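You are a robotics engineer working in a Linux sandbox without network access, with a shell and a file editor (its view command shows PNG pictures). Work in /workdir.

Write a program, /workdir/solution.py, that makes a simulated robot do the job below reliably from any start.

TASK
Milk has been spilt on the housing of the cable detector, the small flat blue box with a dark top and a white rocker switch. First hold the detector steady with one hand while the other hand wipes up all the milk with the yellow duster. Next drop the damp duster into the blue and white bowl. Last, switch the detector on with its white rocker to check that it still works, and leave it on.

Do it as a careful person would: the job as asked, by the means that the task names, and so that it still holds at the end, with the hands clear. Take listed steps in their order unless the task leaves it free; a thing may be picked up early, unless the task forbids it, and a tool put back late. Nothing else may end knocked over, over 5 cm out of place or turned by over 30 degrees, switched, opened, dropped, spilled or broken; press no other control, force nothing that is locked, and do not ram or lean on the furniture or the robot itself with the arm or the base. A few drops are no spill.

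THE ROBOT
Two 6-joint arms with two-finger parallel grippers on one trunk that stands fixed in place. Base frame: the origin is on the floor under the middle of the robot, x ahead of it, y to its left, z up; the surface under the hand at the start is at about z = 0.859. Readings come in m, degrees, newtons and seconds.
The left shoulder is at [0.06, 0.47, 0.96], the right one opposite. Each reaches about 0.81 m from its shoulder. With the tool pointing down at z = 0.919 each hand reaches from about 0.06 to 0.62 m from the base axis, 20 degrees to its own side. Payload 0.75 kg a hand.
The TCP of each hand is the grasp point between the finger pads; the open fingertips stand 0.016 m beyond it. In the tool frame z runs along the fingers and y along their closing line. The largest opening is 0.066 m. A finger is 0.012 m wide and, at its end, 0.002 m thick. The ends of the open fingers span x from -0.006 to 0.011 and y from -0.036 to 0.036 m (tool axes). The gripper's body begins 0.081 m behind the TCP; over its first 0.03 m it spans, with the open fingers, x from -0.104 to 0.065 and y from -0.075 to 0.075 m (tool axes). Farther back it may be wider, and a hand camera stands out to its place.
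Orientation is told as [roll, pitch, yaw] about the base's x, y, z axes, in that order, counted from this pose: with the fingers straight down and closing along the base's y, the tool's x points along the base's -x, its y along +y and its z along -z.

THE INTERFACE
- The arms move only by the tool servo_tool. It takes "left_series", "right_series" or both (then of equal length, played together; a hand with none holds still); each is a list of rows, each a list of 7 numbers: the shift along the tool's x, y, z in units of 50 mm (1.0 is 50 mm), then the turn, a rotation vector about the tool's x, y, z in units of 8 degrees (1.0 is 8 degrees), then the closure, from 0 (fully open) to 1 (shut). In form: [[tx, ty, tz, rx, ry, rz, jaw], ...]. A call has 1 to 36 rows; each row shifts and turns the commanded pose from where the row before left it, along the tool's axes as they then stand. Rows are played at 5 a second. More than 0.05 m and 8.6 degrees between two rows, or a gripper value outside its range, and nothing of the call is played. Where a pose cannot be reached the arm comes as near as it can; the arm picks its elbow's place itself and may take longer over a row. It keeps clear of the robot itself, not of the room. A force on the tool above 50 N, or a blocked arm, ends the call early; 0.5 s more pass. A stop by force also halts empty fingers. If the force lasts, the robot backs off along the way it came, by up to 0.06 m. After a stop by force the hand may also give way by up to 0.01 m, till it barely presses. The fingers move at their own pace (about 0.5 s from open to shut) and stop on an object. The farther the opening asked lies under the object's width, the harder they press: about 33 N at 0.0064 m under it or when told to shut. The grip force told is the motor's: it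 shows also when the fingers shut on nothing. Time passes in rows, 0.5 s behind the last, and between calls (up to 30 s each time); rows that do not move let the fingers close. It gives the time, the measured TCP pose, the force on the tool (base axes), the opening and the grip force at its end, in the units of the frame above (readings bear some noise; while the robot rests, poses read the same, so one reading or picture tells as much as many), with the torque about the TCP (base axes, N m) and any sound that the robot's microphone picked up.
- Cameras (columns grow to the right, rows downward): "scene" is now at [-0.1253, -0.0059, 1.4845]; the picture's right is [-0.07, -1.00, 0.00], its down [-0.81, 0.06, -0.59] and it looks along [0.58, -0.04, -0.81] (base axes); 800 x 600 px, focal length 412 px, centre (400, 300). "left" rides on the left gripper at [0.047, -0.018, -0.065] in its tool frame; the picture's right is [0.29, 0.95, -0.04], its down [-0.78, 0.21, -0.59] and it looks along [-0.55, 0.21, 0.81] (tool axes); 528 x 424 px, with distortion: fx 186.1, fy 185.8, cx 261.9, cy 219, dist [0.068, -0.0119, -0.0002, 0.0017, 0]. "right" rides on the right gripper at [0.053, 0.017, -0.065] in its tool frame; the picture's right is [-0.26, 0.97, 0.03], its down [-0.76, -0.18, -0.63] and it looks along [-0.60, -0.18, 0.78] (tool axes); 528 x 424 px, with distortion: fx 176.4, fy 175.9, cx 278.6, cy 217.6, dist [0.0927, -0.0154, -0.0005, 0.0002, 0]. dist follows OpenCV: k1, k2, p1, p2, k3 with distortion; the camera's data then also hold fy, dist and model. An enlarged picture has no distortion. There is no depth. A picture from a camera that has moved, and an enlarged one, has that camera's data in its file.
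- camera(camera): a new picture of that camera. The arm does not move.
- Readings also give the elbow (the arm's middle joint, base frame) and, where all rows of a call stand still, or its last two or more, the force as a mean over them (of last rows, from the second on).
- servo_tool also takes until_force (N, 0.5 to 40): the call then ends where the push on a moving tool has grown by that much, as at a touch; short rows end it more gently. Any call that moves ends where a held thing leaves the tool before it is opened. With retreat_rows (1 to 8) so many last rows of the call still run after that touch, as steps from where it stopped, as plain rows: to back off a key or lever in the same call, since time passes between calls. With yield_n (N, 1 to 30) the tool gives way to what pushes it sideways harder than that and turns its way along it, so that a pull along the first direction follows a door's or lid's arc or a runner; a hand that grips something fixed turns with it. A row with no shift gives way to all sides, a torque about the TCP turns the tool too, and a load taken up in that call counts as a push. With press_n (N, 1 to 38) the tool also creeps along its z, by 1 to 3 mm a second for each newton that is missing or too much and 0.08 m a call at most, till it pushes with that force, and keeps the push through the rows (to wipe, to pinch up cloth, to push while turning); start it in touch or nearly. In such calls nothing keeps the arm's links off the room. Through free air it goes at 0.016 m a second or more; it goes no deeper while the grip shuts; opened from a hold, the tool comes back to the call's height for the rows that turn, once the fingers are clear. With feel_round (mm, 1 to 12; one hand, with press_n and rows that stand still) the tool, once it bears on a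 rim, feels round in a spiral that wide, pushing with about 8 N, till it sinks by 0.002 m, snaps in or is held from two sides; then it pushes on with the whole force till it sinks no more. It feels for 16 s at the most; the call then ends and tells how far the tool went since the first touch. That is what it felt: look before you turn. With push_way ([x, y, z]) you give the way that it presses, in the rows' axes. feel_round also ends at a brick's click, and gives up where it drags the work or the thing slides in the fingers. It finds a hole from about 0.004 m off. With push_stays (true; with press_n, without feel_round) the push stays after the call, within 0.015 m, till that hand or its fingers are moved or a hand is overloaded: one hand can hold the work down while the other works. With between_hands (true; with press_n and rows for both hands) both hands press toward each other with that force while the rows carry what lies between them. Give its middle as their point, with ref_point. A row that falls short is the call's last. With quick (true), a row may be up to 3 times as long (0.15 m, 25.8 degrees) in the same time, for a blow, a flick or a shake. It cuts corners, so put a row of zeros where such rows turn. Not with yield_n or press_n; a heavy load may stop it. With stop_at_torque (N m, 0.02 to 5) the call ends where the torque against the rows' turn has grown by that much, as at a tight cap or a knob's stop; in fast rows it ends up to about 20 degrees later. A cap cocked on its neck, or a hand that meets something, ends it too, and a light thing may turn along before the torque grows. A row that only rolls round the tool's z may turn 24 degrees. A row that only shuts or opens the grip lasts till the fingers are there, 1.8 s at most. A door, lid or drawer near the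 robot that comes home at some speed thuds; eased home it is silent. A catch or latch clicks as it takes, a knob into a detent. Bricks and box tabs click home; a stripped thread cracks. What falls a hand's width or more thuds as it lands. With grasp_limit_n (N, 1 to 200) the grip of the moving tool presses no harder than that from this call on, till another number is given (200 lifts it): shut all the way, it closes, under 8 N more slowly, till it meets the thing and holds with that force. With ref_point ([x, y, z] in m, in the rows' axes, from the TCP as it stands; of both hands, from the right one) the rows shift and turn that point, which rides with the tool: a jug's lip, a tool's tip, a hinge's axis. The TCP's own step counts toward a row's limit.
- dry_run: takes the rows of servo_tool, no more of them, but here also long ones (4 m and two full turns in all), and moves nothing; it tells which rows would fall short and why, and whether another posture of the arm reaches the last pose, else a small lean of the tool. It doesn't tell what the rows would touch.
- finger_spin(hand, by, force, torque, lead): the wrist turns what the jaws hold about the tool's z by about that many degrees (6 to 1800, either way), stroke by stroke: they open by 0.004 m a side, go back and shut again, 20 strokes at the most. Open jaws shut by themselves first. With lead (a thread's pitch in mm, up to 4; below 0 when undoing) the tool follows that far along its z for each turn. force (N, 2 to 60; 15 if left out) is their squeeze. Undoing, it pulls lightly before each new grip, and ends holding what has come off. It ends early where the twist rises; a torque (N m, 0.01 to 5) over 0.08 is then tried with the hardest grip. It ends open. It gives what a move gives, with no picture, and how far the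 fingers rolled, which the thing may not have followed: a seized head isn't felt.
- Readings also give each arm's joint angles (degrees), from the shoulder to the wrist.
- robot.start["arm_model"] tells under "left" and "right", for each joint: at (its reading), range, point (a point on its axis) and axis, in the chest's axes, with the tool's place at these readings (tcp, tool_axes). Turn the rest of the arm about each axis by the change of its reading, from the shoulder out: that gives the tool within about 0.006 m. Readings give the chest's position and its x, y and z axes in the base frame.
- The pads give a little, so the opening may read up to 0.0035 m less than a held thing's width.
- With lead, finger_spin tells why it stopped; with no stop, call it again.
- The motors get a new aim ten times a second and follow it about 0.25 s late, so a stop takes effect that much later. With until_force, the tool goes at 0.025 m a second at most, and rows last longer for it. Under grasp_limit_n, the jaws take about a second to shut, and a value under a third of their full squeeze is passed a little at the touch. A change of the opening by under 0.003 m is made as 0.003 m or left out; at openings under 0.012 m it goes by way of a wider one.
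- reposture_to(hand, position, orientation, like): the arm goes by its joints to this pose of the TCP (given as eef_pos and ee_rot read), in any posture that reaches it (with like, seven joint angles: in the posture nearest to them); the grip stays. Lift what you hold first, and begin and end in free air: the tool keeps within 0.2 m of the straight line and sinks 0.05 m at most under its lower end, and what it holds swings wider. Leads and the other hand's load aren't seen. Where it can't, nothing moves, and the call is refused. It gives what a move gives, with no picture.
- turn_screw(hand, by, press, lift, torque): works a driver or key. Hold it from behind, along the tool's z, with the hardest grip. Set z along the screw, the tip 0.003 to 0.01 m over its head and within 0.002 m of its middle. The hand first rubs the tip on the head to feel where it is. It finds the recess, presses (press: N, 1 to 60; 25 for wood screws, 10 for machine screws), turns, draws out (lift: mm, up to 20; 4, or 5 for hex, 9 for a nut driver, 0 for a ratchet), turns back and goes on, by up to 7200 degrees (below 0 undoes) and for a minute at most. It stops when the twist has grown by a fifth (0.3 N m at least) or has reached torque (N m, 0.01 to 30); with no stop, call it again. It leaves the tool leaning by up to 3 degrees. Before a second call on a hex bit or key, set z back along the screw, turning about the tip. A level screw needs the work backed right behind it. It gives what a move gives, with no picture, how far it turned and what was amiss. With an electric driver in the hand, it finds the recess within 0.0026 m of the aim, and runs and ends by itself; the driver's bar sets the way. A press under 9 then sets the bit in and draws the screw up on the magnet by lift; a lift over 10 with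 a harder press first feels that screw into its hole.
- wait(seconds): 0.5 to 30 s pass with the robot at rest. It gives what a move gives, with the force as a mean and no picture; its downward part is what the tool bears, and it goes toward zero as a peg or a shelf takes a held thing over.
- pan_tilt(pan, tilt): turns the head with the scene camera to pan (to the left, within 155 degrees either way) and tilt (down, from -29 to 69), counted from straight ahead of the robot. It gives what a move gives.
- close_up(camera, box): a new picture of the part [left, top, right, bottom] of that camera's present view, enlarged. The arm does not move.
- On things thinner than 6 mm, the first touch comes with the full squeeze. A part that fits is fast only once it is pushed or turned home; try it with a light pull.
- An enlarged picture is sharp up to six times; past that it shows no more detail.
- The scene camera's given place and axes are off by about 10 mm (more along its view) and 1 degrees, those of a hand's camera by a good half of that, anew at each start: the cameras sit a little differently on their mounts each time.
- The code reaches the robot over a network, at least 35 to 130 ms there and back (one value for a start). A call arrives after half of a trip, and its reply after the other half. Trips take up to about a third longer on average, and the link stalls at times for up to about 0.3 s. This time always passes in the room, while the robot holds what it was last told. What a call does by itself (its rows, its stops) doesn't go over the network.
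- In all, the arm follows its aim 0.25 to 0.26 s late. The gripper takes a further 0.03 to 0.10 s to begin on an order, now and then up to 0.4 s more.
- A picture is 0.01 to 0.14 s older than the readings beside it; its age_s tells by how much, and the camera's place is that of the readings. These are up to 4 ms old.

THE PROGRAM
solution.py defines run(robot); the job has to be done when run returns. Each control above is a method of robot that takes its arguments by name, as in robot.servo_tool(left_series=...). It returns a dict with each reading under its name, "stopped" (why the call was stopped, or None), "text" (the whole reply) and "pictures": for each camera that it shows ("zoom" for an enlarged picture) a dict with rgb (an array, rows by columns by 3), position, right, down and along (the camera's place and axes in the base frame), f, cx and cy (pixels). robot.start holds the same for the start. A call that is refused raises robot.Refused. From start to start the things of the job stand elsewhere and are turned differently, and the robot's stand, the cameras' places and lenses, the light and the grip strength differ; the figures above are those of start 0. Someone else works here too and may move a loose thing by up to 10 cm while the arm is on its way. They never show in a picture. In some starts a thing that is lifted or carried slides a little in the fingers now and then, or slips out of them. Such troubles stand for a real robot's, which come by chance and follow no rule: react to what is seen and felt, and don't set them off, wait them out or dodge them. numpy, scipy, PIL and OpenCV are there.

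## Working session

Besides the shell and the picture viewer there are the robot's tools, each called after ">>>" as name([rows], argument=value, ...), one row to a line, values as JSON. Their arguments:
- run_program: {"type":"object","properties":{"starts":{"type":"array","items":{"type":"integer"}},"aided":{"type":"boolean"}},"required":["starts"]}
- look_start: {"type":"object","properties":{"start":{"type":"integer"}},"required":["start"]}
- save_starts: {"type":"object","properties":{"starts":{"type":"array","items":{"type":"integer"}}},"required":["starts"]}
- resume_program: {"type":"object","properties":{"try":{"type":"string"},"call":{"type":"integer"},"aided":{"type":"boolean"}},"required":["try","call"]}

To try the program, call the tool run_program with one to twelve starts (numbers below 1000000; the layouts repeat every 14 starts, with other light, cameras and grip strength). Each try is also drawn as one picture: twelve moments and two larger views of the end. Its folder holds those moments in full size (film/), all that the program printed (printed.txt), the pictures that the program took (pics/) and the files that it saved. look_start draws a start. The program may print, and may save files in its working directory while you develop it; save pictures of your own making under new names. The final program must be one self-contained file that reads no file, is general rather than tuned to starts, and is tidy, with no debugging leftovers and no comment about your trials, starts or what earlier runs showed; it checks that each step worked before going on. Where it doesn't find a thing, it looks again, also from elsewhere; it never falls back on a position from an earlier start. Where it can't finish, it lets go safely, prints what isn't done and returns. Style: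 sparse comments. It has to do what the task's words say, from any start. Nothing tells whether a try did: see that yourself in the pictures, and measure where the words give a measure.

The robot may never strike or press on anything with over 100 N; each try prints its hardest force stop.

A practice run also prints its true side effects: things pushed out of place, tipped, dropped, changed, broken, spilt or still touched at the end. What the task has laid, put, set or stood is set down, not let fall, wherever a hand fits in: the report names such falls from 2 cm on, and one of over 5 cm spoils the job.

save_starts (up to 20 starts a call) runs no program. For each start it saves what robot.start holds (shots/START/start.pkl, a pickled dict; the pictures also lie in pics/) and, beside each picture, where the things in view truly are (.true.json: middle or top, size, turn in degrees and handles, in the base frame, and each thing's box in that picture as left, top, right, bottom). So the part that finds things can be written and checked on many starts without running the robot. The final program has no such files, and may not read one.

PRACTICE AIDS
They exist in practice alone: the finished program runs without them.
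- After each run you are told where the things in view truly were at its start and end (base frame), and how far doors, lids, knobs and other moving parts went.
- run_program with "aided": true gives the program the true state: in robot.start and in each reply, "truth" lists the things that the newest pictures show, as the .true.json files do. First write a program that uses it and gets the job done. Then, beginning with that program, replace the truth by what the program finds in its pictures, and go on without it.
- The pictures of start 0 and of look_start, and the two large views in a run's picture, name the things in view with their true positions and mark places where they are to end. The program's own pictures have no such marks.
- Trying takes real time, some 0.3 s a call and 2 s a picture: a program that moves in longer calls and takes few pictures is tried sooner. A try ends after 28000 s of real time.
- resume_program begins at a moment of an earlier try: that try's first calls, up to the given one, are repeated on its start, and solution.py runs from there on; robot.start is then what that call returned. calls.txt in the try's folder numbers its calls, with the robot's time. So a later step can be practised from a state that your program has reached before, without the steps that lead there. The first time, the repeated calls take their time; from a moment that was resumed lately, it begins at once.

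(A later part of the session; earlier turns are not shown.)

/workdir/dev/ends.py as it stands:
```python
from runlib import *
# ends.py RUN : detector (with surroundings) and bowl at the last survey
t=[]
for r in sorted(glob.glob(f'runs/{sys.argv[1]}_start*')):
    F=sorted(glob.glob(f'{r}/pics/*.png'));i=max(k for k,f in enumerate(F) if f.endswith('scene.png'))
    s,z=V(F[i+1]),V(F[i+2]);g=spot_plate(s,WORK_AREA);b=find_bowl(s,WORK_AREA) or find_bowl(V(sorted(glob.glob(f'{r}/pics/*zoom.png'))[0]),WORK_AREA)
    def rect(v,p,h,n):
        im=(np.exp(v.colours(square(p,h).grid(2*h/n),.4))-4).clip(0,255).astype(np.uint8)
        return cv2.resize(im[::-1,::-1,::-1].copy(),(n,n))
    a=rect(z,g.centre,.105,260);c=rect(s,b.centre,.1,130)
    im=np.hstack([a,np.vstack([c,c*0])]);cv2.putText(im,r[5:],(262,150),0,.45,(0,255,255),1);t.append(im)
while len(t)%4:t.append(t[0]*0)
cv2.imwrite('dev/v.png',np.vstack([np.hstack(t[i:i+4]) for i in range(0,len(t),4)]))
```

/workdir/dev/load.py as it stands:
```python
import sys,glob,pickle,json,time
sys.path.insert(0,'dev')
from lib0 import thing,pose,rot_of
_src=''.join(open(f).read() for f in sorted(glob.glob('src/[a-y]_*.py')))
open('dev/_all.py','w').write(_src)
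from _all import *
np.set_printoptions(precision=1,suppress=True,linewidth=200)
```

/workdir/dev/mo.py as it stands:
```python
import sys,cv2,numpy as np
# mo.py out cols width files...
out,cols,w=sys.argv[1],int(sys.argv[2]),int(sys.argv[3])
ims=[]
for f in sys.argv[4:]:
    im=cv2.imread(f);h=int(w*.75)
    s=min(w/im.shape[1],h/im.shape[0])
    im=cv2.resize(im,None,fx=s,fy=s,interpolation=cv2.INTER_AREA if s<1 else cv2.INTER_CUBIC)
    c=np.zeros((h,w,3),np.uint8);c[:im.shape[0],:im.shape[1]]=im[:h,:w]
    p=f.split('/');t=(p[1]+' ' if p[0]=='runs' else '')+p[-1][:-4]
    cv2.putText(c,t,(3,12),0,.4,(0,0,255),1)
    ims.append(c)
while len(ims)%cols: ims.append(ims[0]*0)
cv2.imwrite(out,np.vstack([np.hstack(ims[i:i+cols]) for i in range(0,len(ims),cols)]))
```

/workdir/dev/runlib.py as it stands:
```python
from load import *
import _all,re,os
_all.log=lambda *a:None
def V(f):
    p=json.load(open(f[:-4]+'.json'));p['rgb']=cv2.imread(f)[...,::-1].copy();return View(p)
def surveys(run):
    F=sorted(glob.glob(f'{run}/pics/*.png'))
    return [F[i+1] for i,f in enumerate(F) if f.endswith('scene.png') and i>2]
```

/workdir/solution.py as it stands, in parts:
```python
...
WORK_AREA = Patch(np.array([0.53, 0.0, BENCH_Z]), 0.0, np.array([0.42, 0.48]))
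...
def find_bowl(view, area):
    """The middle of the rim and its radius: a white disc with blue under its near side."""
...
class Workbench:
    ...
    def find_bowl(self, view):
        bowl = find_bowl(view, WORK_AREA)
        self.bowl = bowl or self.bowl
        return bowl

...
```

>>> run_program(starts=[1000,1001,1002,1003,1004,1005,1006,1007,1008,1009,1010,1011])

```text
start 1000: the program ran to its end; ended at 180 s after 110 calls; force stops 0; side effects: none; picture: runs/026_start1000/film.png
truly, at the start (base frame, m): yellow duster middle [0.294, -0.112, 0.86], its own corners [[0.259, -0.242, 0.86], [0.259, -0.241, 0.861], [0.262, 0.014, 0.861], [0.26, 0.017, 0.86]], 53% lying open; cable detector middle [0.299, 0.133, 0.874], turned -37.0 degrees; cereal bowl middle [0.514, 0.104, 0.894], turned -97.0 degrees; cable detector switch middle [0.262, 0.16, 0.893], turned to -12.0 degrees (shut -12.0, open 12.0); vice jaw middle [0.506, -0.257, 0.959], slid to 0.0 (shut 0.0, open 0.064); moisture meter middle [0.287, 0.502, 0.872], turned -80.0 degrees; vice handle middle [0.534, -0.338, 0.903], turned to 0.0 degrees (shut 0.0, open 2880.0); moisture meter switch middle [0.279, 0.547, 0.889], turned to -12.0 degrees (shut -12.0, open 12.0)
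truly, at the end (base frame, m): yellow duster middle [0.51, 0.113, 0.887], its own corners [[0.525, 0.085, 0.868], [0.529, 0.086, 0.869], [0.496, 0.086, 0.868], [0.505, 0.09, 0.868]], 13% lying open; cable detector middle [0.298, 0.133, 0.874], turned -37.0 degrees; cereal bowl middle [0.514, 0.104, 0.894], turned -97.0 degrees; cable detector switch middle [0.262, 0.16, 0.893], turned to 12.0 degrees (shut -12.0, open 12.0); moisture meter middle [0.287, 0.502, 0.872], turned -80.0 degrees; moisture meter switch middle [0.279, 0.547, 0.889], turned to -12.0 degrees (shut -12.0, open 12.0); vice jaw middle [0.506, -0.257, 0.959], slid to 0.0 (shut 0.0, open 0.064); vice handle middle [0.534, -0.338, 0.903], turned to 0.0 degrees (shut 0.0, open 2880.0); pipe press trigger middle [0.309, 0.736, 1.013], slid to -0.0 (shut 0.0, open 0.008); pipe press middle [0.334, 0.74, 1.016], turned -175.0 degrees; painted skirting length middle [0.554, 0.559, 0.87], turned -94.0 degrees; pipe press battery middle [0.342, 0.738, 0.885], turned -175.0 degrees
truly, parts that move: cable detector switch turns from -12 (shut) to 12 (open) degrees: -12 at the start, -12 to 12 on the way, 12 at the end; vice jaw slides from 0 (shut) to 64 (open) mm: 0 at the start, 0 to 0 on the way, 0 at the end; vice handle turns from 0 (shut) to 2880 (open) degrees: 0 at the start, 0 to 0 on the way, 0 at the end; moisture meter switch turns from -12 (shut) to 12 (open) degrees: -12 at the start, -12 to -12 on the way, -12 at the end; pipe press trigger slides from 0 (shut) to 8 (open) mm: -0 at the start, -0 to -0 on the way, -0 at the end
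Done: the milk is wiped up, the duster is in the bowl and the detector is on.

start 1001: the program ran to its end; ended at 178 s after 112 calls; force stops 0; side effects: none; picture: runs/026_start1001/film.png
truly, at the start (base frame, m): yellow duster middle [0.297, -0.148, 0.867], its own corners [[0.257, -0.276, 0.867], [0.258, -0.275, 0.869], [0.27, -0.02, 0.869], [0.268, -0.018, 0.867]], 53% lying open; cable detector middle [0.316, 0.082, 0.881], turned -92.0 degrees; cereal bowl middle [0.483, 0.125, 0.9], turned 168.0 degrees; cable detector switch middle [0.317, 0.127, 0.9], turned to -12.0 degrees (shut -12.0, open 12.0); moisture meter middle [0.311, 0.461, 0.879], turned -53.0 degrees; vice jaw middle [0.503, -0.3, 0.966], slid to 0.0 (shut 0.0, open 0.064); moisture meter switch middle [0.283, 0.498, 0.896], turned to -12.0 degrees (shut -12.0, open 12.0); oak block middle [0.653, 0.021, 0.908], turned 42.0 degrees; painted skirting length middle [0.558, 0.456, 0.877], turned -100.0 degrees
truly, at the end (base frame, m): yellow duster middle [0.502, 0.122, 0.896], its own corners [[0.504, 0.152, 0.877], [0.497, 0.144, 0.875], [0.481, 0.159, 0.877], [0.483, 0.159, 0.875]], 15% lying open; cable detector middle [0.316, 0.083, 0.881], turned -92.0 degrees; cereal bowl middle [0.483, 0.125, 0.9], turned 168.0 degrees; cable detector switch middle [0.317, 0.127, 0.9], turned to 12.0 degrees (shut -12.0, open 12.0); moisture meter switch middle [0.283, 0.498, 0.896], turned to -12.0 degrees (shut -12.0, open 12.0); moisture meter middle [0.311, 0.461, 0.879], turned -53.0 degrees; vice jaw middle [0.503, -0.3, 0.966], slid to 0.0 (shut 0.0, open 0.064); vice handle middle [0.529, -0.382, 0.91], turned to 0.0 degrees (shut 0.0, open 2880.0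); pipe press trigger middle [0.344, 0.699, 1.02], slid to -0.0 (shut 0.0, open 0.008); pipe press middle [0.369, 0.702, 1.023], turned -178.0 degrees; painted skirting length middle [0.558, 0.456, 0.877], turned -100.0 degrees; pipe press battery middle [0.376, 0.7, 0.892], turned -178.0 degrees
truly, parts that move: cable detector switch turns from -12 (shut) to 12 (open) degrees: -12 at the start, -12 to 12 on the way, 12 at the end; vice jaw slides from 0 (shut) to 64 (open) mm: 0 at the start, 0 to 0 on the way, 0 at the end; moisture meter switch turns from -12 (shut) to 12 (open) degrees: -12 at the start, -12 to -12 on the way, -12 at the end; vice handle turns from 0 (shut) to 2880 (open) degrees: 0 at the start, 0 to 0 on the way, 0 at the end; pipe press trigger slides from 0 (shut) to 8 (open) mm: -0 at the start, -0 to -0 on the way, -0 at the end
Done: the milk is wiped up, the duster is in the bowl and the detector is on.

start 1002: the program ran to its end; ended at 191 s after 117 calls; force stops 0; side effects: none; picture: runs/026_start1002/film.png
truly, at the start (base frame, m): yellow duster middle [0.383, -0.153, 0.858], its own corners [[0.363, -0.285, 0.858], [0.363, -0.284, 0.859], [0.337, -0.03, 0.859], [0.335, -0.028, 0.858]], 53% lying open; cable detector middle [0.355, 0.083, 0.872], turned 147.0 degrees; cereal bowl middle [0.629, 0.203, 0.89], turned 1.0 degrees; cable detector switch middle [0.393, 0.058, 0.891], turned to -12.0 degrees (shut -12.0, open 12.0); moisture meter middle [0.307, 0.459, 0.87], turned -139.0 degrees; moisture meter switch middle [0.342, 0.489, 0.887], turned to -12.0 degrees (shut -12.0, open 12.0); vice jaw middle [0.61, -0.272, 0.957], slid to 0.0 (shut 0.0, open 0.064)
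truly, at the end (base frame, m): yellow duster middle [0.616, 0.199, 0.881], its own corners [[0.608, 0.183, 0.865], [0.628, 0.213, 0.868], [0.626, 0.175, 0.867], [0.624, 0.175, 0.866]], 19% lying open; cable detector middle [0.357, 0.082, 0.872], turned 147.0 degrees; cereal bowl middle [0.629, 0.203, 0.89], turned 1.0 degrees; cable detector switch middle [0.394, 0.058, 0.891], turned to 12.0 degrees (shut -12.0, open 12.0); moisture meter middle [0.307, 0.459, 0.87], turned -139.0 degrees; moisture meter switch middle [0.342, 0.489, 0.887], turned to -12.0 degrees (shut -12.0, open 12.0); pipe press trigger middle [0.304, 0.692, 1.011], slid to -0.0 (shut 0.0, open 0.008); press jaw middle [0.24, 0.707, 1.057], slid to -0.0 (shut 0.0, open 0.018); pipe press middle [0.328, 0.699, 1.014], turned -169.0 degrees; pipe press battery middle [0.336, 0.698, 0.883], turned -169.0 degrees; vice jaw middle [0.61, -0.272, 0.957], slid to 0.0 (shut 0.0, open 0.064); painted skirting length middle [0.582, 0.525, 0.868], turned -84.0 degrees
truly, parts that move: cable detector switch turns from -12 (shut) to 12 (open) degrees: -12 at the start, -12 to 12 on the way, 12 at the end; moisture meter switch turns from -12 (shut) to 12 (open) degrees: -12 at the start, -12 to -12 on the way, -12 at the end; vice jaw slides from 0 (shut) to 64 (open) mm: 0 at the start, 0 to 0 on the way, 0 at the end; vice handle turns from 0 (shut) to 2880 (open) degrees: 0 at the start, 0 to 0 on the way, 0 at the end; pipe press trigger slides from 0 (shut) to 8 (open) mm: -0 at the start, -0 to -0 on the way, -0 at the end; press jaw slides from 0 (shut) to 18 (open) mm: -0 at the start, -0 to -0 on the way, -0 at the end
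Done: the milk is wiped up, the duster is in the bowl and the detector is on.

start 1003: the program ran to its end; ended at 180 s after 109 calls; force stops 0; side effects: none; picture: runs/026_start1003/film.png
truly, at the start (base frame, m): yellow duster middle [0.288, -0.124, 0.87], its own corners [[0.248, -0.252, 0.87], [0.248, -0.251, 0.872], [0.262, 0.004, 0.872], [0.26, 0.006, 0.87]], 53% lying open; cable detector middle [0.323, 0.11, 0.884], turned 91.0 degrees; cereal bowl middle [0.499, 0.133, 0.9], turned 65.0 degrees; cable detector switch middle [0.324, 0.064, 0.903], turned to -12.0 degrees (shut -12.0, open 12.0); vice jaw middle [0.493, -0.278, 0.969], slid to 0.0 (shut 0.0, open 0.064); moisture meter middle [0.318, 0.499, 0.882], turned -81.0 degrees; vice handle middle [0.518, -0.36, 0.913], turned to 0.0 degrees (shut 0.0, open 2880.0); moisture meter switch middle [0.31, 0.545, 0.899], turned to -12.0 degrees (shut -12.0, open 12.0)
truly, at the end (base frame, m): yellow duster middle [0.49, 0.136, 0.902], its own corners [[0.53, 0.146, 0.877], [0.53, 0.135, 0.878], [0.511, 0.131, 0.877], [0.515, 0.134, 0.877]], 17% lying open; cable detector middle [0.323, 0.106, 0.884], turned 91.0 degrees; cereal bowl middle [0.499, 0.133, 0.9], turned 65.0 degrees; cable detector switch middle [0.324, 0.062, 0.903], turned to 12.0 degrees (shut -12.0, open 12.0); moisture meter middle [0.318, 0.499, 0.882], turned -81.0 degrees; moisture meter switch middle [0.31, 0.545, 0.899], turned to -12.0 degrees (shut -12.0, open 12.0); vice jaw middle [0.493, -0.278, 0.969], slid to 0.0 (shut 0.0, open 0.064); vice handle middle [0.518, -0.36, 0.913], turned to 0.0 degrees (shut 0.0, open 2880.0); pipe press trigger middle [0.343, 0.722, 1.023], slid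 to -0.0 (shut 0.0, open 0.008); press jaw middle [0.282, 0.747, 1.069], slid to -0.0 (shut 0.0, open 0.018); pipe press middle [0.368, 0.725, 1.026], turned -178.0 degrees; painted skirting length middle [0.591, 0.514, 0.88], turned -93.0 degrees; pipe press battery middle [0.375, 0.723, 0.895], turned -178.0 degrees
truly, parts that move: cable detector switch turns from -12 (shut) to 12 (open) degrees: -12 at the start, -12 to 12 on the way, 12 at the end; vice jaw slides from 0 (shut) to 64 (open) mm: 0 at the start, 0 to 0 on the way, 0 at the end; vice handle turns from 0 (shut) to 2880 (open) degrees: 0 at the start, 0 to 0 on the way, 0 at the end; moisture meter switch turns from -12 (shut) to 12 (open) degrees: -12 at the start, -12 to -12 on the way, -12 at the end; pipe press trigger slides from 0 (shut) to 8 (open) mm: -0 at the start, -0 to -0 on the way, -0 at the end; press jaw slides from 0 (shut) to 18 (open) mm: -0 at the start, -0 to -0 on the way, -0 at the end
Done: the milk is wiped up, the duster is in the bowl and the detector is on.

start 1004: the program ran to its end; ended at 181 s after 109 calls; force stops 0; side effects: none; picture: runs/026_start1004/film.png
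truly, at the start (base frame, m): yellow duster middle [0.285, -0.175, 0.855], its own corners [[0.249, -0.304, 0.855], [0.25, -0.304, 0.856], [0.255, -0.048, 0.857], [0.253, -0.046, 0.855]], 53% lying open; cable detector middle [0.304, 0.053, 0.869], turned 123.0 degrees; cereal bowl middle [0.48, 0.135, 0.891], turned -91.0 degrees; cable detector switch middle [0.329, 0.015, 0.888], turned to -12.0 degrees (shut -12.0, open 12.0); vice jaw middle [0.496, -0.322, 0.954], slid to 0.0 (shut 0.0, open 0.064); oak block middle [0.607, 0.027, 0.896], turned -5.0 degrees; moisture meter middle [0.292, 0.453, 0.867], turned -63.0 degrees
truly, at the end (base frame, m): yellow duster middle [0.5, 0.133, 0.89], its own corners [[0.504, 0.152, 0.864], [0.513, 0.145, 0.869], [0.455, 0.164, 0.886], [0.454, 0.169, 0.884]], 20% lying open; cable detector middle [0.305, 0.051, 0.869], turned 123.0 degrees; cereal bowl middle [0.48, 0.135, 0.891], turned -91.0 degrees; cable detector switch middle [0.329, 0.013, 0.888], turned to 12.0 degrees (shut -12.0, open 12.0); moisture meter switch middle [0.271, 0.495, 0.884], turned to -12.0 degrees (shut -12.0, open 12.0); moisture meter middle [0.292, 0.453, 0.867], turned -63.0 degrees; vice jaw middle [0.496, -0.322, 0.954], slid to 0.0 (shut 0.0, open 0.064); pipe press trigger middle [0.311, 0.672, 1.008], slid to -0.0 (shut 0.0, open 0.008); pipe press middle [0.335, 0.677, 1.011], turned -176.0 degrees; press jaw middle [0.249, 0.695, 1.054], slid to -0.0 (shut 0.0, open 0.018); vice handle middle [0.523, -0.403, 0.898], turned to 0.0 degrees (shut 0.0, open 2880.0); painted skirting length middle [0.551, 0.447, 0.865], turned -98.0 degrees; pipe press battery middle [0.343, 0.675, 0.88], turned -176.0 degrees
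truly, parts that move: cable detector switch turns from -12 (shut) to 12 (open) degrees: -12 at the start, -12 to 12 on the way, 12 at the end; vice jaw slides from 0 (shut) to 64 (open) mm: 0 at the start, 0 to 0 on the way, 0 at the end; moisture meter switch turns from -12 (shut) to 12 (open) degrees: -12 at the start, -12 to -12 on the way, -12 at the end; vice handle turns from 0 (shut) to 2880 (open) degrees: 0 at the start, 0 to 0 on the way, 0 at the end; pipe press trigger slides from 0 (shut) to 8 (open) mm: -0 at the start, -0 to -0 on the way, -0 at the end; press jaw slides from 0 (shut) to 18 (open) mm: -0 at the start, -0 to -0 on the way, -0 at the end; digital level switch turns from -12 (shut) to 12 (open) degrees: -12 at the start, -12 to -12 on the way, -12 at the end
Done: the milk is wiped up, the duster is in the bowl and the detector is on.

start 1005: the program ran to its end; ended at 176 s after 111 calls; force stops 0; side effects: none; picture: runs/026_start1005/film.png
truly, at the start (base frame, m): yellow duster middle [0.291, -0.14, 0.866], its own corners [[0.248, -0.267, 0.865], [0.249, -0.266, 0.867], [0.268, -0.011, 0.867], [0.266, -0.009, 0.865]], 53% lying open; cable detector middle [0.312, 0.098, 0.879], turned 115.0 degrees; cereal bowl middle [0.51, 0.154, 0.897], turned 48.0 degrees; cable detector switch middle [0.331, 0.057, 0.898], turned to -12.0 degrees (shut -12.0, open 12.0); vice jaw middle [0.493, -0.298, 0.964], slid to 0.0 (shut 0.0, open 0.064); moisture meter middle [0.313, 0.471, 0.877], turned -115.0 degrees; moisture meter switch middle [0.332, 0.513, 0.894], turned to -12.0 degrees (shut -12.0, open 12.0); oak block middle [0.657, 0.07, 0.907], turned 40.0 degrees
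truly, at the end (base frame, m): yellow duster middle [0.514, 0.158, 0.894], its own corners [[0.536, 0.172, 0.873], [0.541, 0.168, 0.873], [0.481, 0.14, 0.874], [0.481, 0.141, 0.873]], 14% lying open; cable detector middle [0.314, 0.095, 0.879], turned 115.0 degrees; cereal bowl middle [0.51, 0.154, 0.897], turned 48.0 degrees; cable detector switch middle [0.333, 0.054, 0.898], turned to 12.0 degrees (shut -12.0, open 12.0); moisture meter middle [0.313, 0.471, 0.877], turned -115.0 degrees; moisture meter switch middle [0.332, 0.513, 0.894], turned to -12.0 degrees (shut -12.0, open 12.0); vice jaw middle [0.493, -0.298, 0.964], slid to 0.0 (shut 0.0, open 0.064); vice handle middle [0.516, -0.38, 0.908], turned to 0.0 degrees (shut 0.0, open 2880.0); pipe press trigger middle [0.363, 0.705, 1.019], slid to -0.0 (shut 0.0, open 0.008); pipe press middle [0.388, 0.708, 1.021], turned -179.0 degrees; pipe press battery middle [0.395, 0.706, 0.89], turned -179.0 degrees; painted skirting length middle [0.6, 0.514, 0.875], turned -97.0 degrees
truly, parts that move: cable detector switch turns from -12 (shut) to 12 (open) degrees: -12 at the start, -12 to 12 on the way, 12 at the end; vice jaw slides from 0 (shut) to 64 (open) mm: 0 at the start, 0 to 0 on the way, 0 at the end; moisture meter switch turns from -12 (shut) to 12 (open) degrees: -12 at the start, -12 to -12 on the way, -12 at the end; vice handle turns from 0 (shut) to 2880 (open) degrees: 0 at the start, 0 to 0 on the way, 0 at the end; pipe press trigger slides from 0 (shut) to 8 (open) mm: -0 at the start, -0 to -0 on the way, -0 at the end; digital level switch turns from -12 (shut) to 12 (open) degrees: -12 at the start, -12 to -12 on the way, -12 at the end
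Done: the milk is wiped up, the duster is in the bowl and the detector is on.

start 1006: the program ran to its end; ended at 190 s after 118 calls; force stops 0; side effects: none; picture: runs/026_start1006/film.png
truly, at the start (base frame, m): yellow duster middle [0.432, -0.154, 0.865], its own corners [[0.406, -0.286, 0.864], [0.406, -0.285, 0.866], [0.392, -0.03, 0.866], [0.39, -0.028, 0.864]], 53% lying open; cable detector middle [0.428, 0.067, 0.878], turned -75.0 degrees; cereal bowl middle [0.615, 0.178, 0.897], turned -46.0 degrees; cable detector switch middle [0.416, 0.111, 0.897], turned to -12.0 degrees (shut -12.0, open 12.0); moisture meter middle [0.38, 0.477, 0.876], turned -58.0 degrees; moisture meter switch middle [0.356, 0.516, 0.893], turned to -12.0 degrees (shut -12.0, open 12.0)
truly, at the end (base frame, m): yellow duster middle [0.607, 0.168, 0.889], its own corners [[0.603, 0.162, 0.874], [0.611, 0.171, 0.872], [0.628, 0.157, 0.873], [0.627, 0.16, 0.872]], 20% lying open; cable detector middle [0.428, 0.068, 0.878], turned -75.0 degrees; cereal bowl middle [0.615, 0.178, 0.897], turned -46.0 degrees; cable detector switch middle [0.416, 0.111, 0.897], turned to 12.0 degrees (shut -12.0, open 12.0); moisture meter switch middle [0.356, 0.516, 0.893], turned to -12.0 degrees (shut -12.0, open 12.0); moisture meter middle [0.38, 0.477, 0.876], turned -58.0 degrees; press jaw middle [0.331, 0.711, 1.064], slid to -0.0 (shut 0.0, open 0.018); pipe press trigger middle [0.394, 0.693, 1.018], slid to -0.0 (shut 0.0, open 0.008); pipe press middle [0.419, 0.699, 1.02], turned -172.0 degrees
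truly, parts that move: cable detector switch turns from -12 (shut) to 12 (open) degrees: -12 at the start, -12 to 12 on the way, 12 at the end; moisture meter switch turns from -12 (shut) to 12 (open) degrees: -12 at the start, -12 to -12 on the way, -12 at the end; pipe press trigger slides from 0 (shut) to 8 (open) mm: -0 at the start, -0 to -0 on the way, -0 at the end; vice jaw slides from 0 (shut) to 64 (open) mm: 0 at the start, 0 to 0 on the way, 0 at the end; press jaw slides from 0 (shut) to 18 (open) mm: -0 at the start, -0 to -0 on the way, -0 at the end; vice handle turns from 0 (shut) to 2880 (open) degrees: 0 at the start, 0 to 0 on the way, 0 at the end
Done: the milk is wiped up, the duster is in the bowl and the detector is on.

start 1007: the program ran to its end; ended at 191 s after 116 calls; force stops 0; side effects: none; picture: runs/026_start1007/film.png
truly, at the start (base frame, m): yellow duster middle [0.335, -0.157, 0.867], its own corners [[0.306, -0.289, 0.866], [0.307, -0.288, 0.868], [0.297, -0.033, 0.868], [0.295, -0.03, 0.867]], 53% lying open; cable detector middle [0.352, 0.078, 0.88], turned -16.0 degrees; cereal bowl middle [0.604, 0.186, 0.899], turned -172.0 degrees; cable detector switch middle [0.309, 0.09, 0.899], turned to -12.0 degrees (shut -12.0, open 12.0); moisture meter middle [0.294, 0.476, 0.878], turned -49.0 degrees; vice jaw middle [0.553, -0.291, 0.966], slid to 0.0 (shut 0.0, open 0.064); moisture meter switch middle [0.263, 0.511, 0.895], turned to -12.0 degrees (shut -12.0, open 12.0)
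truly, at the end (base frame, m): yellow duster middle [0.608, 0.185, 0.886], its own corners [[0.615, 0.167, 0.874], [0.624, 0.174, 0.874], [0.614, 0.155, 0.877], [0.614, 0.157, 0.875]], 19% lying open; cable detector middle [0.352, 0.078, 0.88], turned -16.0 degrees; cereal bowl middle [0.604, 0.186, 0.899], turned -172.0 degrees; cable detector switch middle [0.309, 0.091, 0.899], turned to 12.0 degrees (shut -12.0, open 12.0); moisture meter switch middle [0.263, 0.511, 0.895], turned to -12.0 degrees (shut -12.0, open 12.0); moisture meter middle [0.294, 0.476, 0.878], turned -49.0 degrees; pipe press middle [0.334, 0.696, 1.023], turned -173.0 degrees; vice jaw middle [0.553, -0.291, 0.966], slid to 0.0 (shut 0.0, open 0.064); pipe press battery middle [0.341, 0.694, 0.891], turned -173.0 degrees; vice handle middle [0.586, -0.371, 0.909], turned to 0.0 degrees (shut 0.0, open 2880.0); painted skirting length middle [0.546, 0.513, 0.876], turned -90.0 degrees
truly, parts that move: cable detector switch turns from -12 (shut) to 12 (open) degrees: -12 at the start, -12 to 12 on the way, 12 at the end; vice jaw slides from 0 (shut) to 64 (open) mm: 0 at the start, 0 to 0 on the way, 0 at the end; moisture meter switch turns from -12 (shut) to 12 (open) degrees: -12 at the start, -12 to -12 on the way, -12 at the end; pipe press trigger slides from 0 (shut) to 8 (open) mm: -0 at the start, -0 to -0 on the way, -0 at the end; vice handle turns from 0 (shut) to 2880 (open) degrees: 0 at the start, 0 to 0 on the way, 0 at the end; digital level switch turns from -12 (shut) to 12 (open) degrees: -12 at the start, -12 to -12 on the way, -12 at the end
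Done: the milk is wiped up, the duster is in the bowl and the detector is on.

start 1008: the program ran to its end; ended at 186 s after 118 calls; force stops 0; side effects: none; picture: runs/026_start1008/film.png
truly, at the start (base frame, m): yellow duster middle [0.359, -0.152, 0.86], its own corners [[0.333, -0.283, 0.86], [0.333, -0.282, 0.862], [0.318, -0.027, 0.862], [0.316, -0.025, 0.86]], 53% lying open; cable detector middle [0.364, 0.094, 0.874], turned 135.0 degrees; cereal bowl middle [0.566, 0.158, 0.891], turned 162.0 degrees; cable detector switch middle [0.396, 0.061, 0.893], turned to -12.0 degrees (shut -12.0, open 12.0); moisture meter middle [0.304, 0.455, 0.872], turned -98.0 degrees; vice jaw middle [0.58, -0.282, 0.959], slid to 0.0 (shut 0.0, open 0.064); moisture meter switch middle [0.31, 0.501, 0.889], turned to -12.0 degrees (shut -12.0, open 12.0)
truly, at the end (base frame, m): yellow duster middle [0.58, 0.182, 0.891], its own corners [[0.53, 0.156, 0.868], [0.551, 0.184, 0.867], [0.535, 0.144, 0.89], [0.53, 0.146, 0.881]], 21% lying open; cable detector middle [0.368, 0.09, 0.874], turned 134.0 degrees; cereal bowl middle [0.566, 0.158, 0.891], turned 162.0 degrees; cable detector switch middle [0.4, 0.058, 0.893], turned to 12.0 degrees (shut -12.0, open 12.0); moisture meter middle [0.304, 0.455, 0.872], turned -98.0 degrees; moisture meter switch middle [0.31, 0.501, 0.889], turned to -12.0 degrees (shut -12.0, open 12.0); pipe press middle [0.341, 0.701, 1.016], turned -172.0 degrees; vice jaw middle [0.58, -0.282, 0.959], slid to 0.0 (shut 0.0, open 0.064); painted skirting length middle [0.554, 0.49, 0.87], turned -90.0 degrees; pipe press battery middle [0.349, 0.7, 0.885], turned -172.0 degrees; vice handle middle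 [0.614, -0.36, 0.903], turned to 0.0 degrees (shut 0.0, open 2880.0)
truly, parts that move: cable detector switch turns from -12 (shut) to 12 (open) degrees: -12 at the start, -12 to 12 on the way, 12 at the end; vice jaw slides from 0 (shut) to 64 (open) mm: 0 at the start, 0 to 0 on the way, 0 at the end; moisture meter switch turns from -12 (shut) to 12 (open) degrees: -12 at the start, -12 to -12 on the way, -12 at the end; vice handle turns from 0 (shut) to 2880 (open) degrees: 0 at the start, 0 to 0 on the way, 0 at the end; digital level switch turns from -12 (shut) to 12 (open) degrees: -12 at the start, -12 to -12 on the way, -12 at the end
Done: the milk is wiped up, the duster is in the bowl and the detector is on.

start 1009: the program ran to its end; ended at 195 s after 120 calls; force stops 0; side effects: none; picture: runs/026_start1009/film.png
truly, at the start (base frame, m): yellow duster middle [0.349, -0.091, 0.865], its own corners [[0.32, -0.222, 0.864], [0.32, -0.221, 0.866], [0.311, 0.034, 0.866], [0.31, 0.036, 0.865]], 53% lying open; cable detector middle [0.343, 0.124, 0.879], turned 121.0 degrees; cereal bowl middle [0.546, 0.168, 0.899], turned 57.0 degrees; cable detector switch middle [0.366, 0.085, 0.898], turned to -12.0 degrees (shut -12.0, open 12.0); vice jaw middle [0.567, -0.226, 0.964], slid to 0.0 (shut 0.0, open 0.064); moisture meter middle [0.306, 0.528, 0.877], turned -113.0 degrees; moisture meter switch middle [0.323, 0.571, 0.894], turned to -12.0 degrees (shut -12.0, open 12.0)
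truly, at the end (base frame, m): yellow duster middle [0.544, 0.165, 0.893], its own corners [[0.525, 0.165, 0.873], [0.533, 0.174, 0.873], [0.532, 0.153, 0.873], [0.536, 0.173, 0.879]], 19% lying open; cable detector middle [0.344, 0.121, 0.879], turned 121.0 degrees; cereal bowl middle [0.546, 0.168, 0.899], turned 57.0 degrees; cable detector switch middle [0.367, 0.083, 0.898], turned to 12.0 degrees (shut -12.0, open 12.0); moisture meter middle [0.306, 0.528, 0.877], turned -113.0 degrees; moisture meter switch middle [0.323, 0.571, 0.894], turned to -12.0 degrees (shut -12.0, open 12.0); vice jaw middle [0.567, -0.226, 0.964], slid to 0.0 (shut 0.0, open 0.064); pipe press trigger middle [0.327, 0.757, 1.018], slid to -0.0 (shut 0.0, open 0.008); vice handle middle [0.599, -0.305, 0.908], turned to 0.0 degrees (shut 0.0, open 2880.0); pipe press middle [0.352, 0.762, 1.021], turned -173.0 degrees; painted skirting length middle [0.563, 0.548, 0.875], turned -92.0 degrees
truly, parts that move: cable detector switch turns from -12 (shut) to 12 (open) degrees: -12 at the start, -12 to 12 on the way, 12 at the end; vice jaw slides from 0 (shut) to 64 (open) mm: 0 at the start, 0 to 0 on the way, 0 at the end; moisture meter switch turns from -12 (shut) to 12 (open) degrees: -12 at the start, -12 to -12 on the way, -12 at the end; vice handle turns from 0 (shut) to 2880 (open) degrees: 0 at the start, 0 to 0 on the way, 0 at the end; pipe press trigger slides from 0 (shut) to 8 (open) mm: -0 at the start, -0 to -0 on the way, -0 at the end
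Done: the milk is wiped up, the duster is in the bowl and the detector is on.

start 1010: the program ran to its end; ended at 180 s after 112 calls; force stops 0; side effects: none; picture: runs/026_start1010/film.png
truly, at the start (base frame, m): yellow duster middle [0.306, -0.14, 0.87], its own corners [[0.273, -0.27, 0.87], [0.273, -0.269, 0.871], [0.273, -0.014, 0.871], [0.271, -0.012, 0.87]], 53% lying open; cable detector middle [0.304, 0.102, 0.884], turned 66.0 degrees; cereal bowl middle [0.461, 0.121, 0.9], turned 99.0 degrees; cable detector switch middle [0.285, 0.061, 0.903], turned to -12.0 degrees (shut -12.0, open 12.0); vice jaw middle [0.519, -0.283, 0.969], slid to 0.0 (shut 0.0, open 0.064); moisture meter middle [0.276, 0.48, 0.882], turned -89.0 degrees; moisture meter switch middle [0.275, 0.527, 0.899], turned to -12.0 degrees (shut -12.0, open 12.0)
truly, at the end (base frame, m): yellow duster middle [0.496, 0.084, 0.894], its own corners [[0.502, 0.068, 0.878], [0.502, 0.069, 0.877], [0.474, 0.074, 0.878], [0.473, 0.077, 0.877]], 18% lying open; cable detector middle [0.304, 0.1, 0.884], turned 66.0 degrees; cereal bowl middle [0.495, 0.066, 0.9], turned 99.0 degrees; cable detector switch middle [0.286, 0.059, 0.903], turned to 12.0 degrees (shut -12.0, open 12.0); moisture meter middle [0.276, 0.48, 0.882], turned -89.0 degrees; moisture meter switch middle [0.275, 0.527, 0.899], turned to -12.0 degrees (shut -12.0, open 12.0); vice jaw middle [0.519, -0.283, 0.969], slid to 0.0 (shut 0.0, open 0.064); vice handle middle [0.549, -0.363, 0.913], turned to 0.0 degrees (shut 0.0, open 2880.0); pipe press middle [0.339, 0.713, 1.026], turned -175.0 degrees; pipe press battery middle [0.346, 0.711, 0.895], turned -175.0 degrees; painted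 skirting length middle [0.556, 0.501, 0.88], turned -92.0 degrees
truly, parts that move: cable detector switch turns from -12 (shut) to 12 (open) degrees: -12 at the start, -12 to 12 on the way, 12 at the end; vice jaw slides from 0 (shut) to 64 (open) mm: 0 at the start, 0 to 0 on the way, 0 at the end; moisture meter switch turns from -12 (shut) to 12 (open) degrees: -12 at the start, -12 to -12 on the way, -12 at the end; vice handle turns from 0 (shut) to 2880 (open) degrees: 0 at the start, 0 to 0 on the way, 0 at the end
Done: the milk is wiped up, the duster is in the bowl and the detector is on.

start 1011: the program ran to its end; ended at 200 s after 119 calls; force stops 0; side effects: none; picture: runs/026_start1011/film.png
truly, at the start (base frame, m): yellow duster middle [0.371, -0.173, 0.869], its own corners [[0.347, -0.305, 0.868], [0.347, -0.304, 0.87], [0.33, -0.05, 0.87], [0.328, -0.047, 0.869]], 53% lying open; cable detector middle [0.374, 0.045, 0.882], turned -38.0 degrees; cereal bowl middle [0.68, 0.182, 0.904], turned 80.0 degrees; cable detector switch middle [0.338, 0.073, 0.901], turned to -12.0 degrees (shut -12.0, open 12.0); moisture meter middle [0.315, 0.456, 0.88], turned -92.0 degrees; moisture meter switch middle [0.317, 0.502, 0.897], turned to -12.0 degrees (shut -12.0, open 12.0); vice jaw middle [0.594, -0.301, 0.967], slid to 0.0 (shut 0.0, open 0.064)
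truly, at the end (base frame, m): yellow duster middle [0.7, 0.192, 0.897], its own corners [[0.674, 0.178, 0.886], [0.685, 0.175, 0.878], [0.686, 0.162, 0.877], [0.693, 0.17, 0.877]], 15% lying open; cable detector middle [0.374, 0.044, 0.882], turned -38.0 degrees; cereal bowl middle [0.68, 0.182, 0.904], turned 80.0 degrees; cable detector switch middle [0.339, 0.072, 0.901], turned to 12.0 degrees (shut -12.0, open 12.0); moisture meter middle [0.315, 0.456, 0.88], turned -92.0 degrees; moisture meter switch middle [0.317, 0.502, 0.897], turned to -12.0 degrees (shut -12.0, open 12.0); pipe press trigger middle [0.321, 0.673, 1.022], slid to -0.0 (shut 0.0, open 0.008); pipe press middle [0.345, 0.68, 1.025], turned -171.0 degrees; pipe press battery middle [0.353, 0.678, 0.893], turned -171.0 degrees; vice jaw middle [0.594, -0.301, 0.967], slid to 0.0 (shut 0.0, open 0.064); painted skirting length middle [0.585, 0.508, 0.878], turned -87.0 degrees; vice handle middle [0.629, -0.379, 0.911], turned to 0.0 degrees (shut 0.0, open 2880.0)
truly, parts that move: cable detector switch turns from -12 (shut) to 12 (open) degrees: -12 at the start, -12 to 12 on the way, 12 at the end; moisture meter switch turns from -12 (shut) to 12 (open) degrees: -12 at the start, -12 to -12 on the way, -12 at the end; vice jaw slides from 0 (shut) to 64 (open) mm: 0 at the start, 0 to 0 on the way, 0 at the end; vice handle turns from 0 (shut) to 2880 (open) degrees: 0 at the start, 0 to 0 on the way, 0 at the end; pipe press trigger slides from 0 (shut) to 8 (open) mm: -0 at the start, -0 to -0 on the way, -0 at the end
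Done: the milk is wiped up, the duster is in the bowl and the detector is on.
```

```bash
cd /workdir; cp solution.py dev/solution_026.py; python3 dev/ends.py 026 && cp dev/v.png dev/v1.png; ls runs/026_start1010/pics | grep png | tr '\n' ' '; python3 dev/mo.py dev/v2.png 5 320 $(ls runs/026_start1010/pics/*zoom.png | head -15); cut -c1-110 runs/026_start1010/calls.txt | sed -n '80,102p'
```

```text
000_left.png 000_right.png 000_scene.png 003_scene.png 004_zoom.png 005_zoom.png 008_left.png 011_left.png 016_zoom.png 025_right.png 027_right.png 030_zoom.png 036_zoom.png 099_scene.png 100_zoom.png 101_zoom.png 104_zoom.png 106_zoom.png 111_zoom.png 113_scene.png 114_zoom.png 115_zoom.png 117_left.png 122_zoom.png 134_scene.png 135_zoom.png 136_zoom.png 80 129.6 s camera
81 129.7 s close_up
82 130.9 s close_up
83 136.4 s servo_tool
84 136.5 s close_up
85 140.2 s servo_tool
86 140.3 s close_up
87 142.8 s servo_tool
88 144.4 s servo_tool
89 148.4 s servo_tool
90 148.5 s close_up
91 149.7 s pan_tilt
92 149.8 s camera
93 149.8 s close_up
94 151.4 s close_up
95 155.4 s servo_tool
96 155.5 s camera
97 158.8 s servo_tool
98 159.6 s servo_tool
99 160.4 s servo_tool
100 160.5 s close_up
101 162.5 s servo_tool
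102 164.5 s servo_tool
```

View /workdir/dev/v1.png

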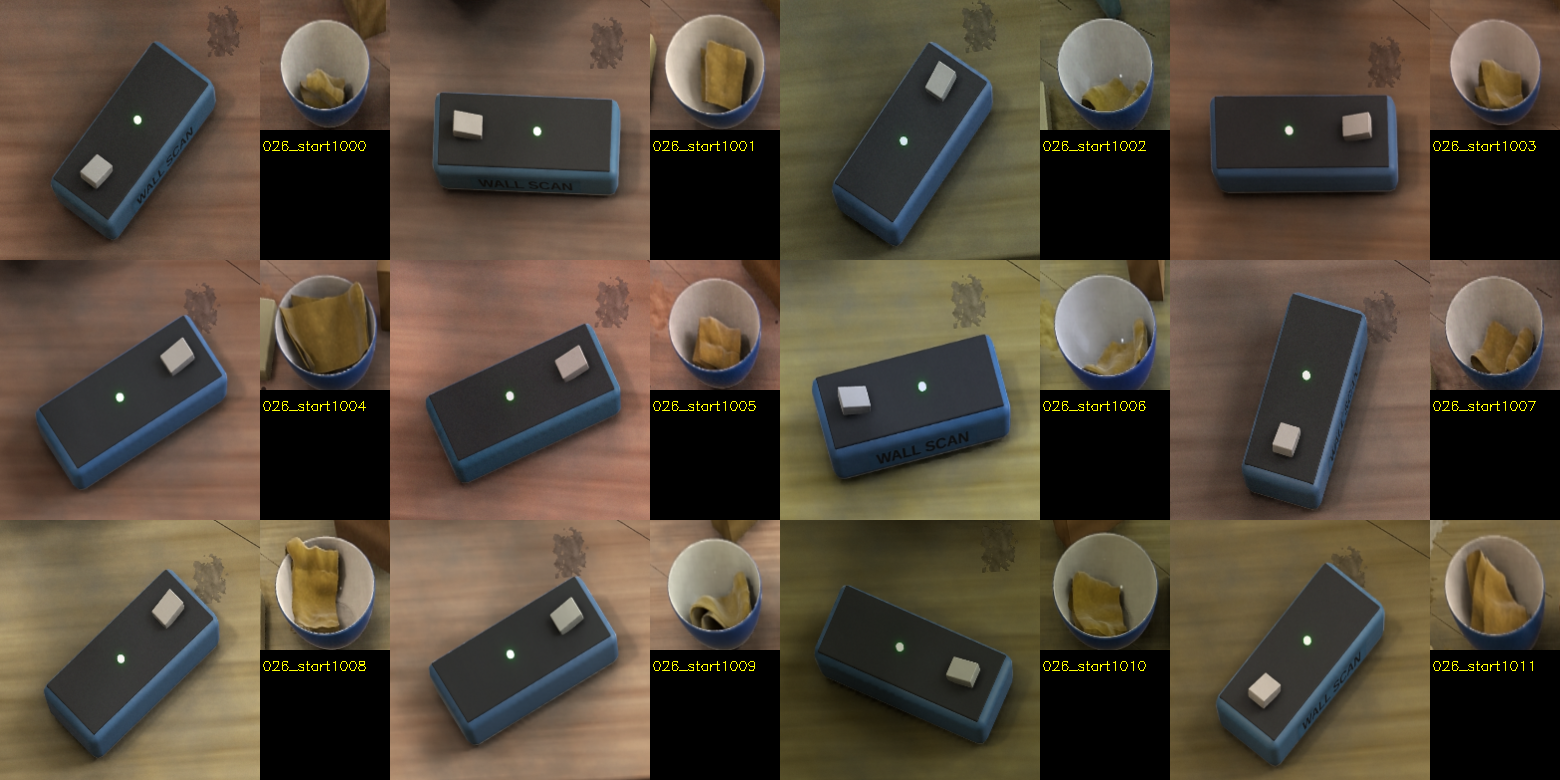

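View /workdir/dev/v2.png

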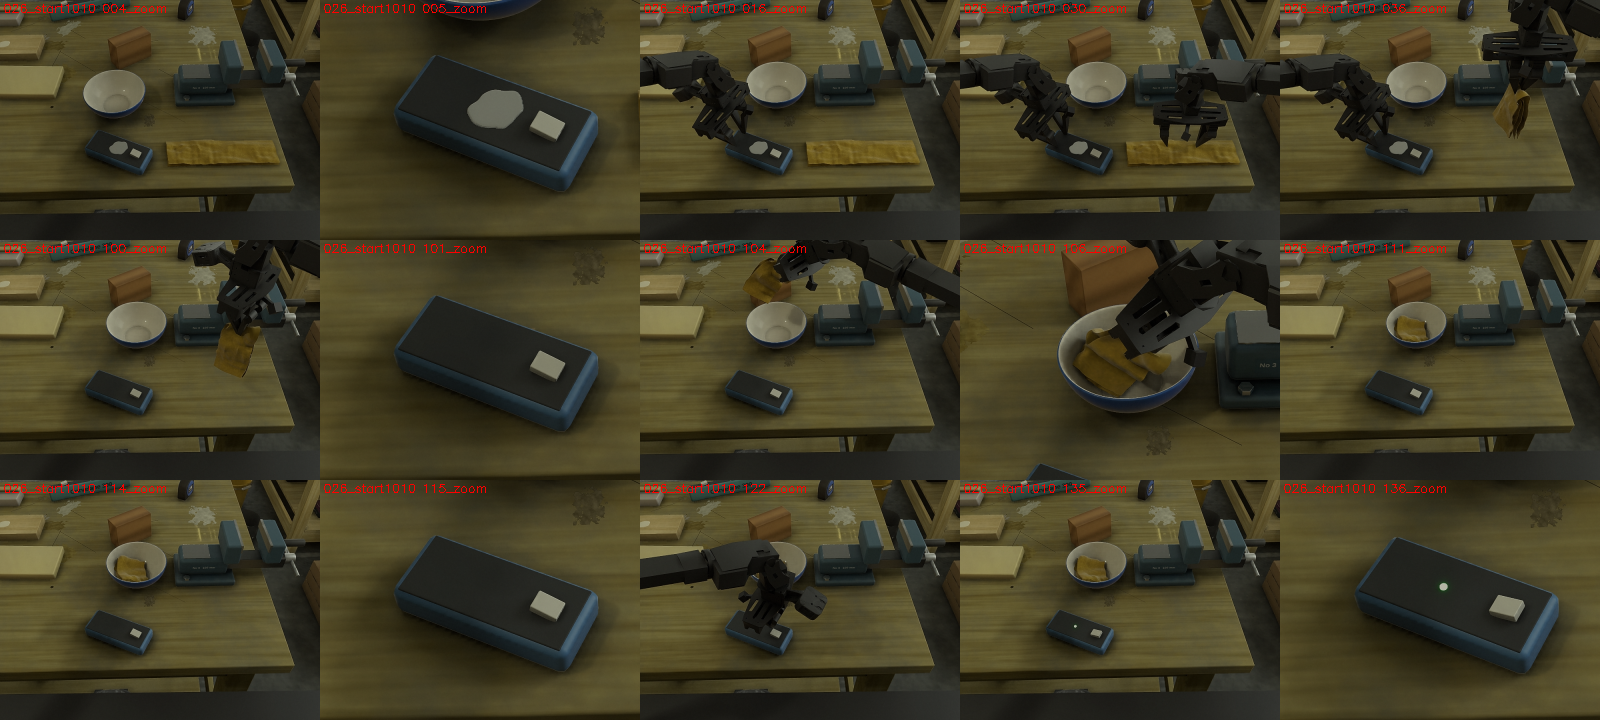

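```bash
cd /workdir && R=runs/026_start1010; ls $R $R/film; head -14 $R/calls.txt; for n in 000 008 011; do python3 -c "
import json;d=json.load(open('$R/pics/${n}_left.json'));print(d['position'],d['along'])"; done; python3 dev/mo.py dev/v.png 3 520 $R/pics/003_scene.png $R/pics/008_left.png $R/pics/011_left.png $R/pics/016_zoom.png $R/film/01*.png runs/025_start58/pics/011_left.png; sed -n '1,24p' runs/025_start58/log.txt | grep '<l tip' | cut -c1-130
```

```text
runs/026_start1010:
calls.txt
film
film.png
pics
printed.txt
solution.py

runs/026_start1010/film:
00_0s.png
01_18s.png
02_30s.png
03_50s.png
04_70s.png
05_82s.png
06_100s.png
07_113s.png
08_130s.png
09_150s.png
10_168s.png
11_180s.png
1 2.4 s servo_tool
2 3.5 s pan_tilt
3 3.6 s camera
4 3.7 s close_up
5 5.2 s close_up
6 9.0 s servo_tool
7 9.1 s camera
8 17.6 s servo_tool
9 17.7 s camera
10 20.0 s servo_tool
11 20.8 s servo_tool
12 21.6 s servo_tool
13 22.4 s servo_tool
14 22.5 s close_up
[0.2436, 0.1758, 1.2322] [0.5771, 0.1145, -0.8087]
[0.2661, 0.1349, 1.0815] [0.4235, -0.4149, -0.8053]
[0.3419, 0.1177, 1.0606] [0.0562, 0.4498, -0.8913]
  . 2.4 <l tip [ 251.  376. 1078.] lean 1 to -107 br -26 | d 0.396 q -1 98 1> F [9.000 -6.000 6.000] w 0.0659 0.1    
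  . 8.2 <l tip [ 301.  126. 1001.] lean 1 to 57 br -54 | d 0.493 q 0 86 -1> F [-7.500 11.800 -4.500] w 0.0659 0.0    
plan cost 2.796 <l tip [330. 173. 890.] lean 10 to -115 br 65 | d 0.431 q -11 61 -104> [<r tip [ 245.  131. 1000.] lean 40 to 67 b
  . 16.9 <l tip [339. 181. 967.] lean 10 to -123 br 65 | d 0.469 q -10 77 -105> F [13.000 -12.200 2.400] w 0.0659 0.1    
  . 19.3 <l tip [332. 173. 924.] lean 10 to -113 br 66 | d 0.441 q -10 67 -106> F [11.500 -9.000 0.500] w 0.038 0.0    
  . 20.0 <l tip [332. 172. 914.] lean 11 to -107 br 65 | d 0.434 q -10 64 -105> F [3.100 -0.400 5.900] w 0.038 0.0    
  . 20.8 <l tip [330. 173. 903.] lean 10 to -113 br 65 | d 0.431 q -11 63 -105> F [3.200 -1.500 5.800] w 0.038 0.1    
  . 23.5 <l tip [330. 173. 896.] lean 10 to -112 br 65 | d 0.429 q -11 62 -105> F [5.900 -4.200 11.600] w 0.0382 0.4 2   
  . 26.0 <l tip [330. 173. 896.] lean 10 to -112 br 65 | d 0.429 q -11 62 -105> F [3.100 -2.200 7.400] w 0.0382 0.2 2   
  . 28.6 <l tip [330. 173. 896.] lean 10 to -112 br 65 | d 0.429 q -11 62 -105> F [3.300 -1.600 7.300] w 0.038 0.4 3   
  . 31.1 <l tip [330. 173. 896.] lean 10 to -112 br 65 | d 0.429 q -11 62 -105> F [4.700 -2.700 10.000] w 0.038 0.4 4   [ WARN:0@0.076] global loadsave.cpp:275 findDecoder imread_('runs/025_start58/pics/011_left.png'): can't open/read file: check file path/integrity
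Traceback (most recent call last):
  File "/workdir/dev/mo.py", line 7, in <module>
    s=min(w/im.shape[1],h/im.shape[0])
            ^^^^^^^^
AttributeError: 'NoneType' object has no attribute 'shape'
```

View /workdir/dev/v.png

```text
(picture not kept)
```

```bash
cd /workdir && R=runs/026_start1010; python3 dev/mo.py dev/v.png 4 400 $R/pics/008_left.png $R/pics/011_left.png $R/film/01*.png $R/pics/016_zoom.png; cat > dev/t17.py <<'E'
from runlib import *
for n in ('000_left','004_zoom','008_left','011_left','016_zoom'):
    b=find_bowl(V(f'runs/026_start1010/pics/{n}.png'),WORK_AREA);print(n,b and b.centre*1000)
E
python3 dev/t17.py; cmp solution.py dev/solution_026.py && echo same
```

```text
000_left None
004_zoom [474. 120. 926.]
008_left None
011_left None
016_zoom [510.  64. 926.]
same
```

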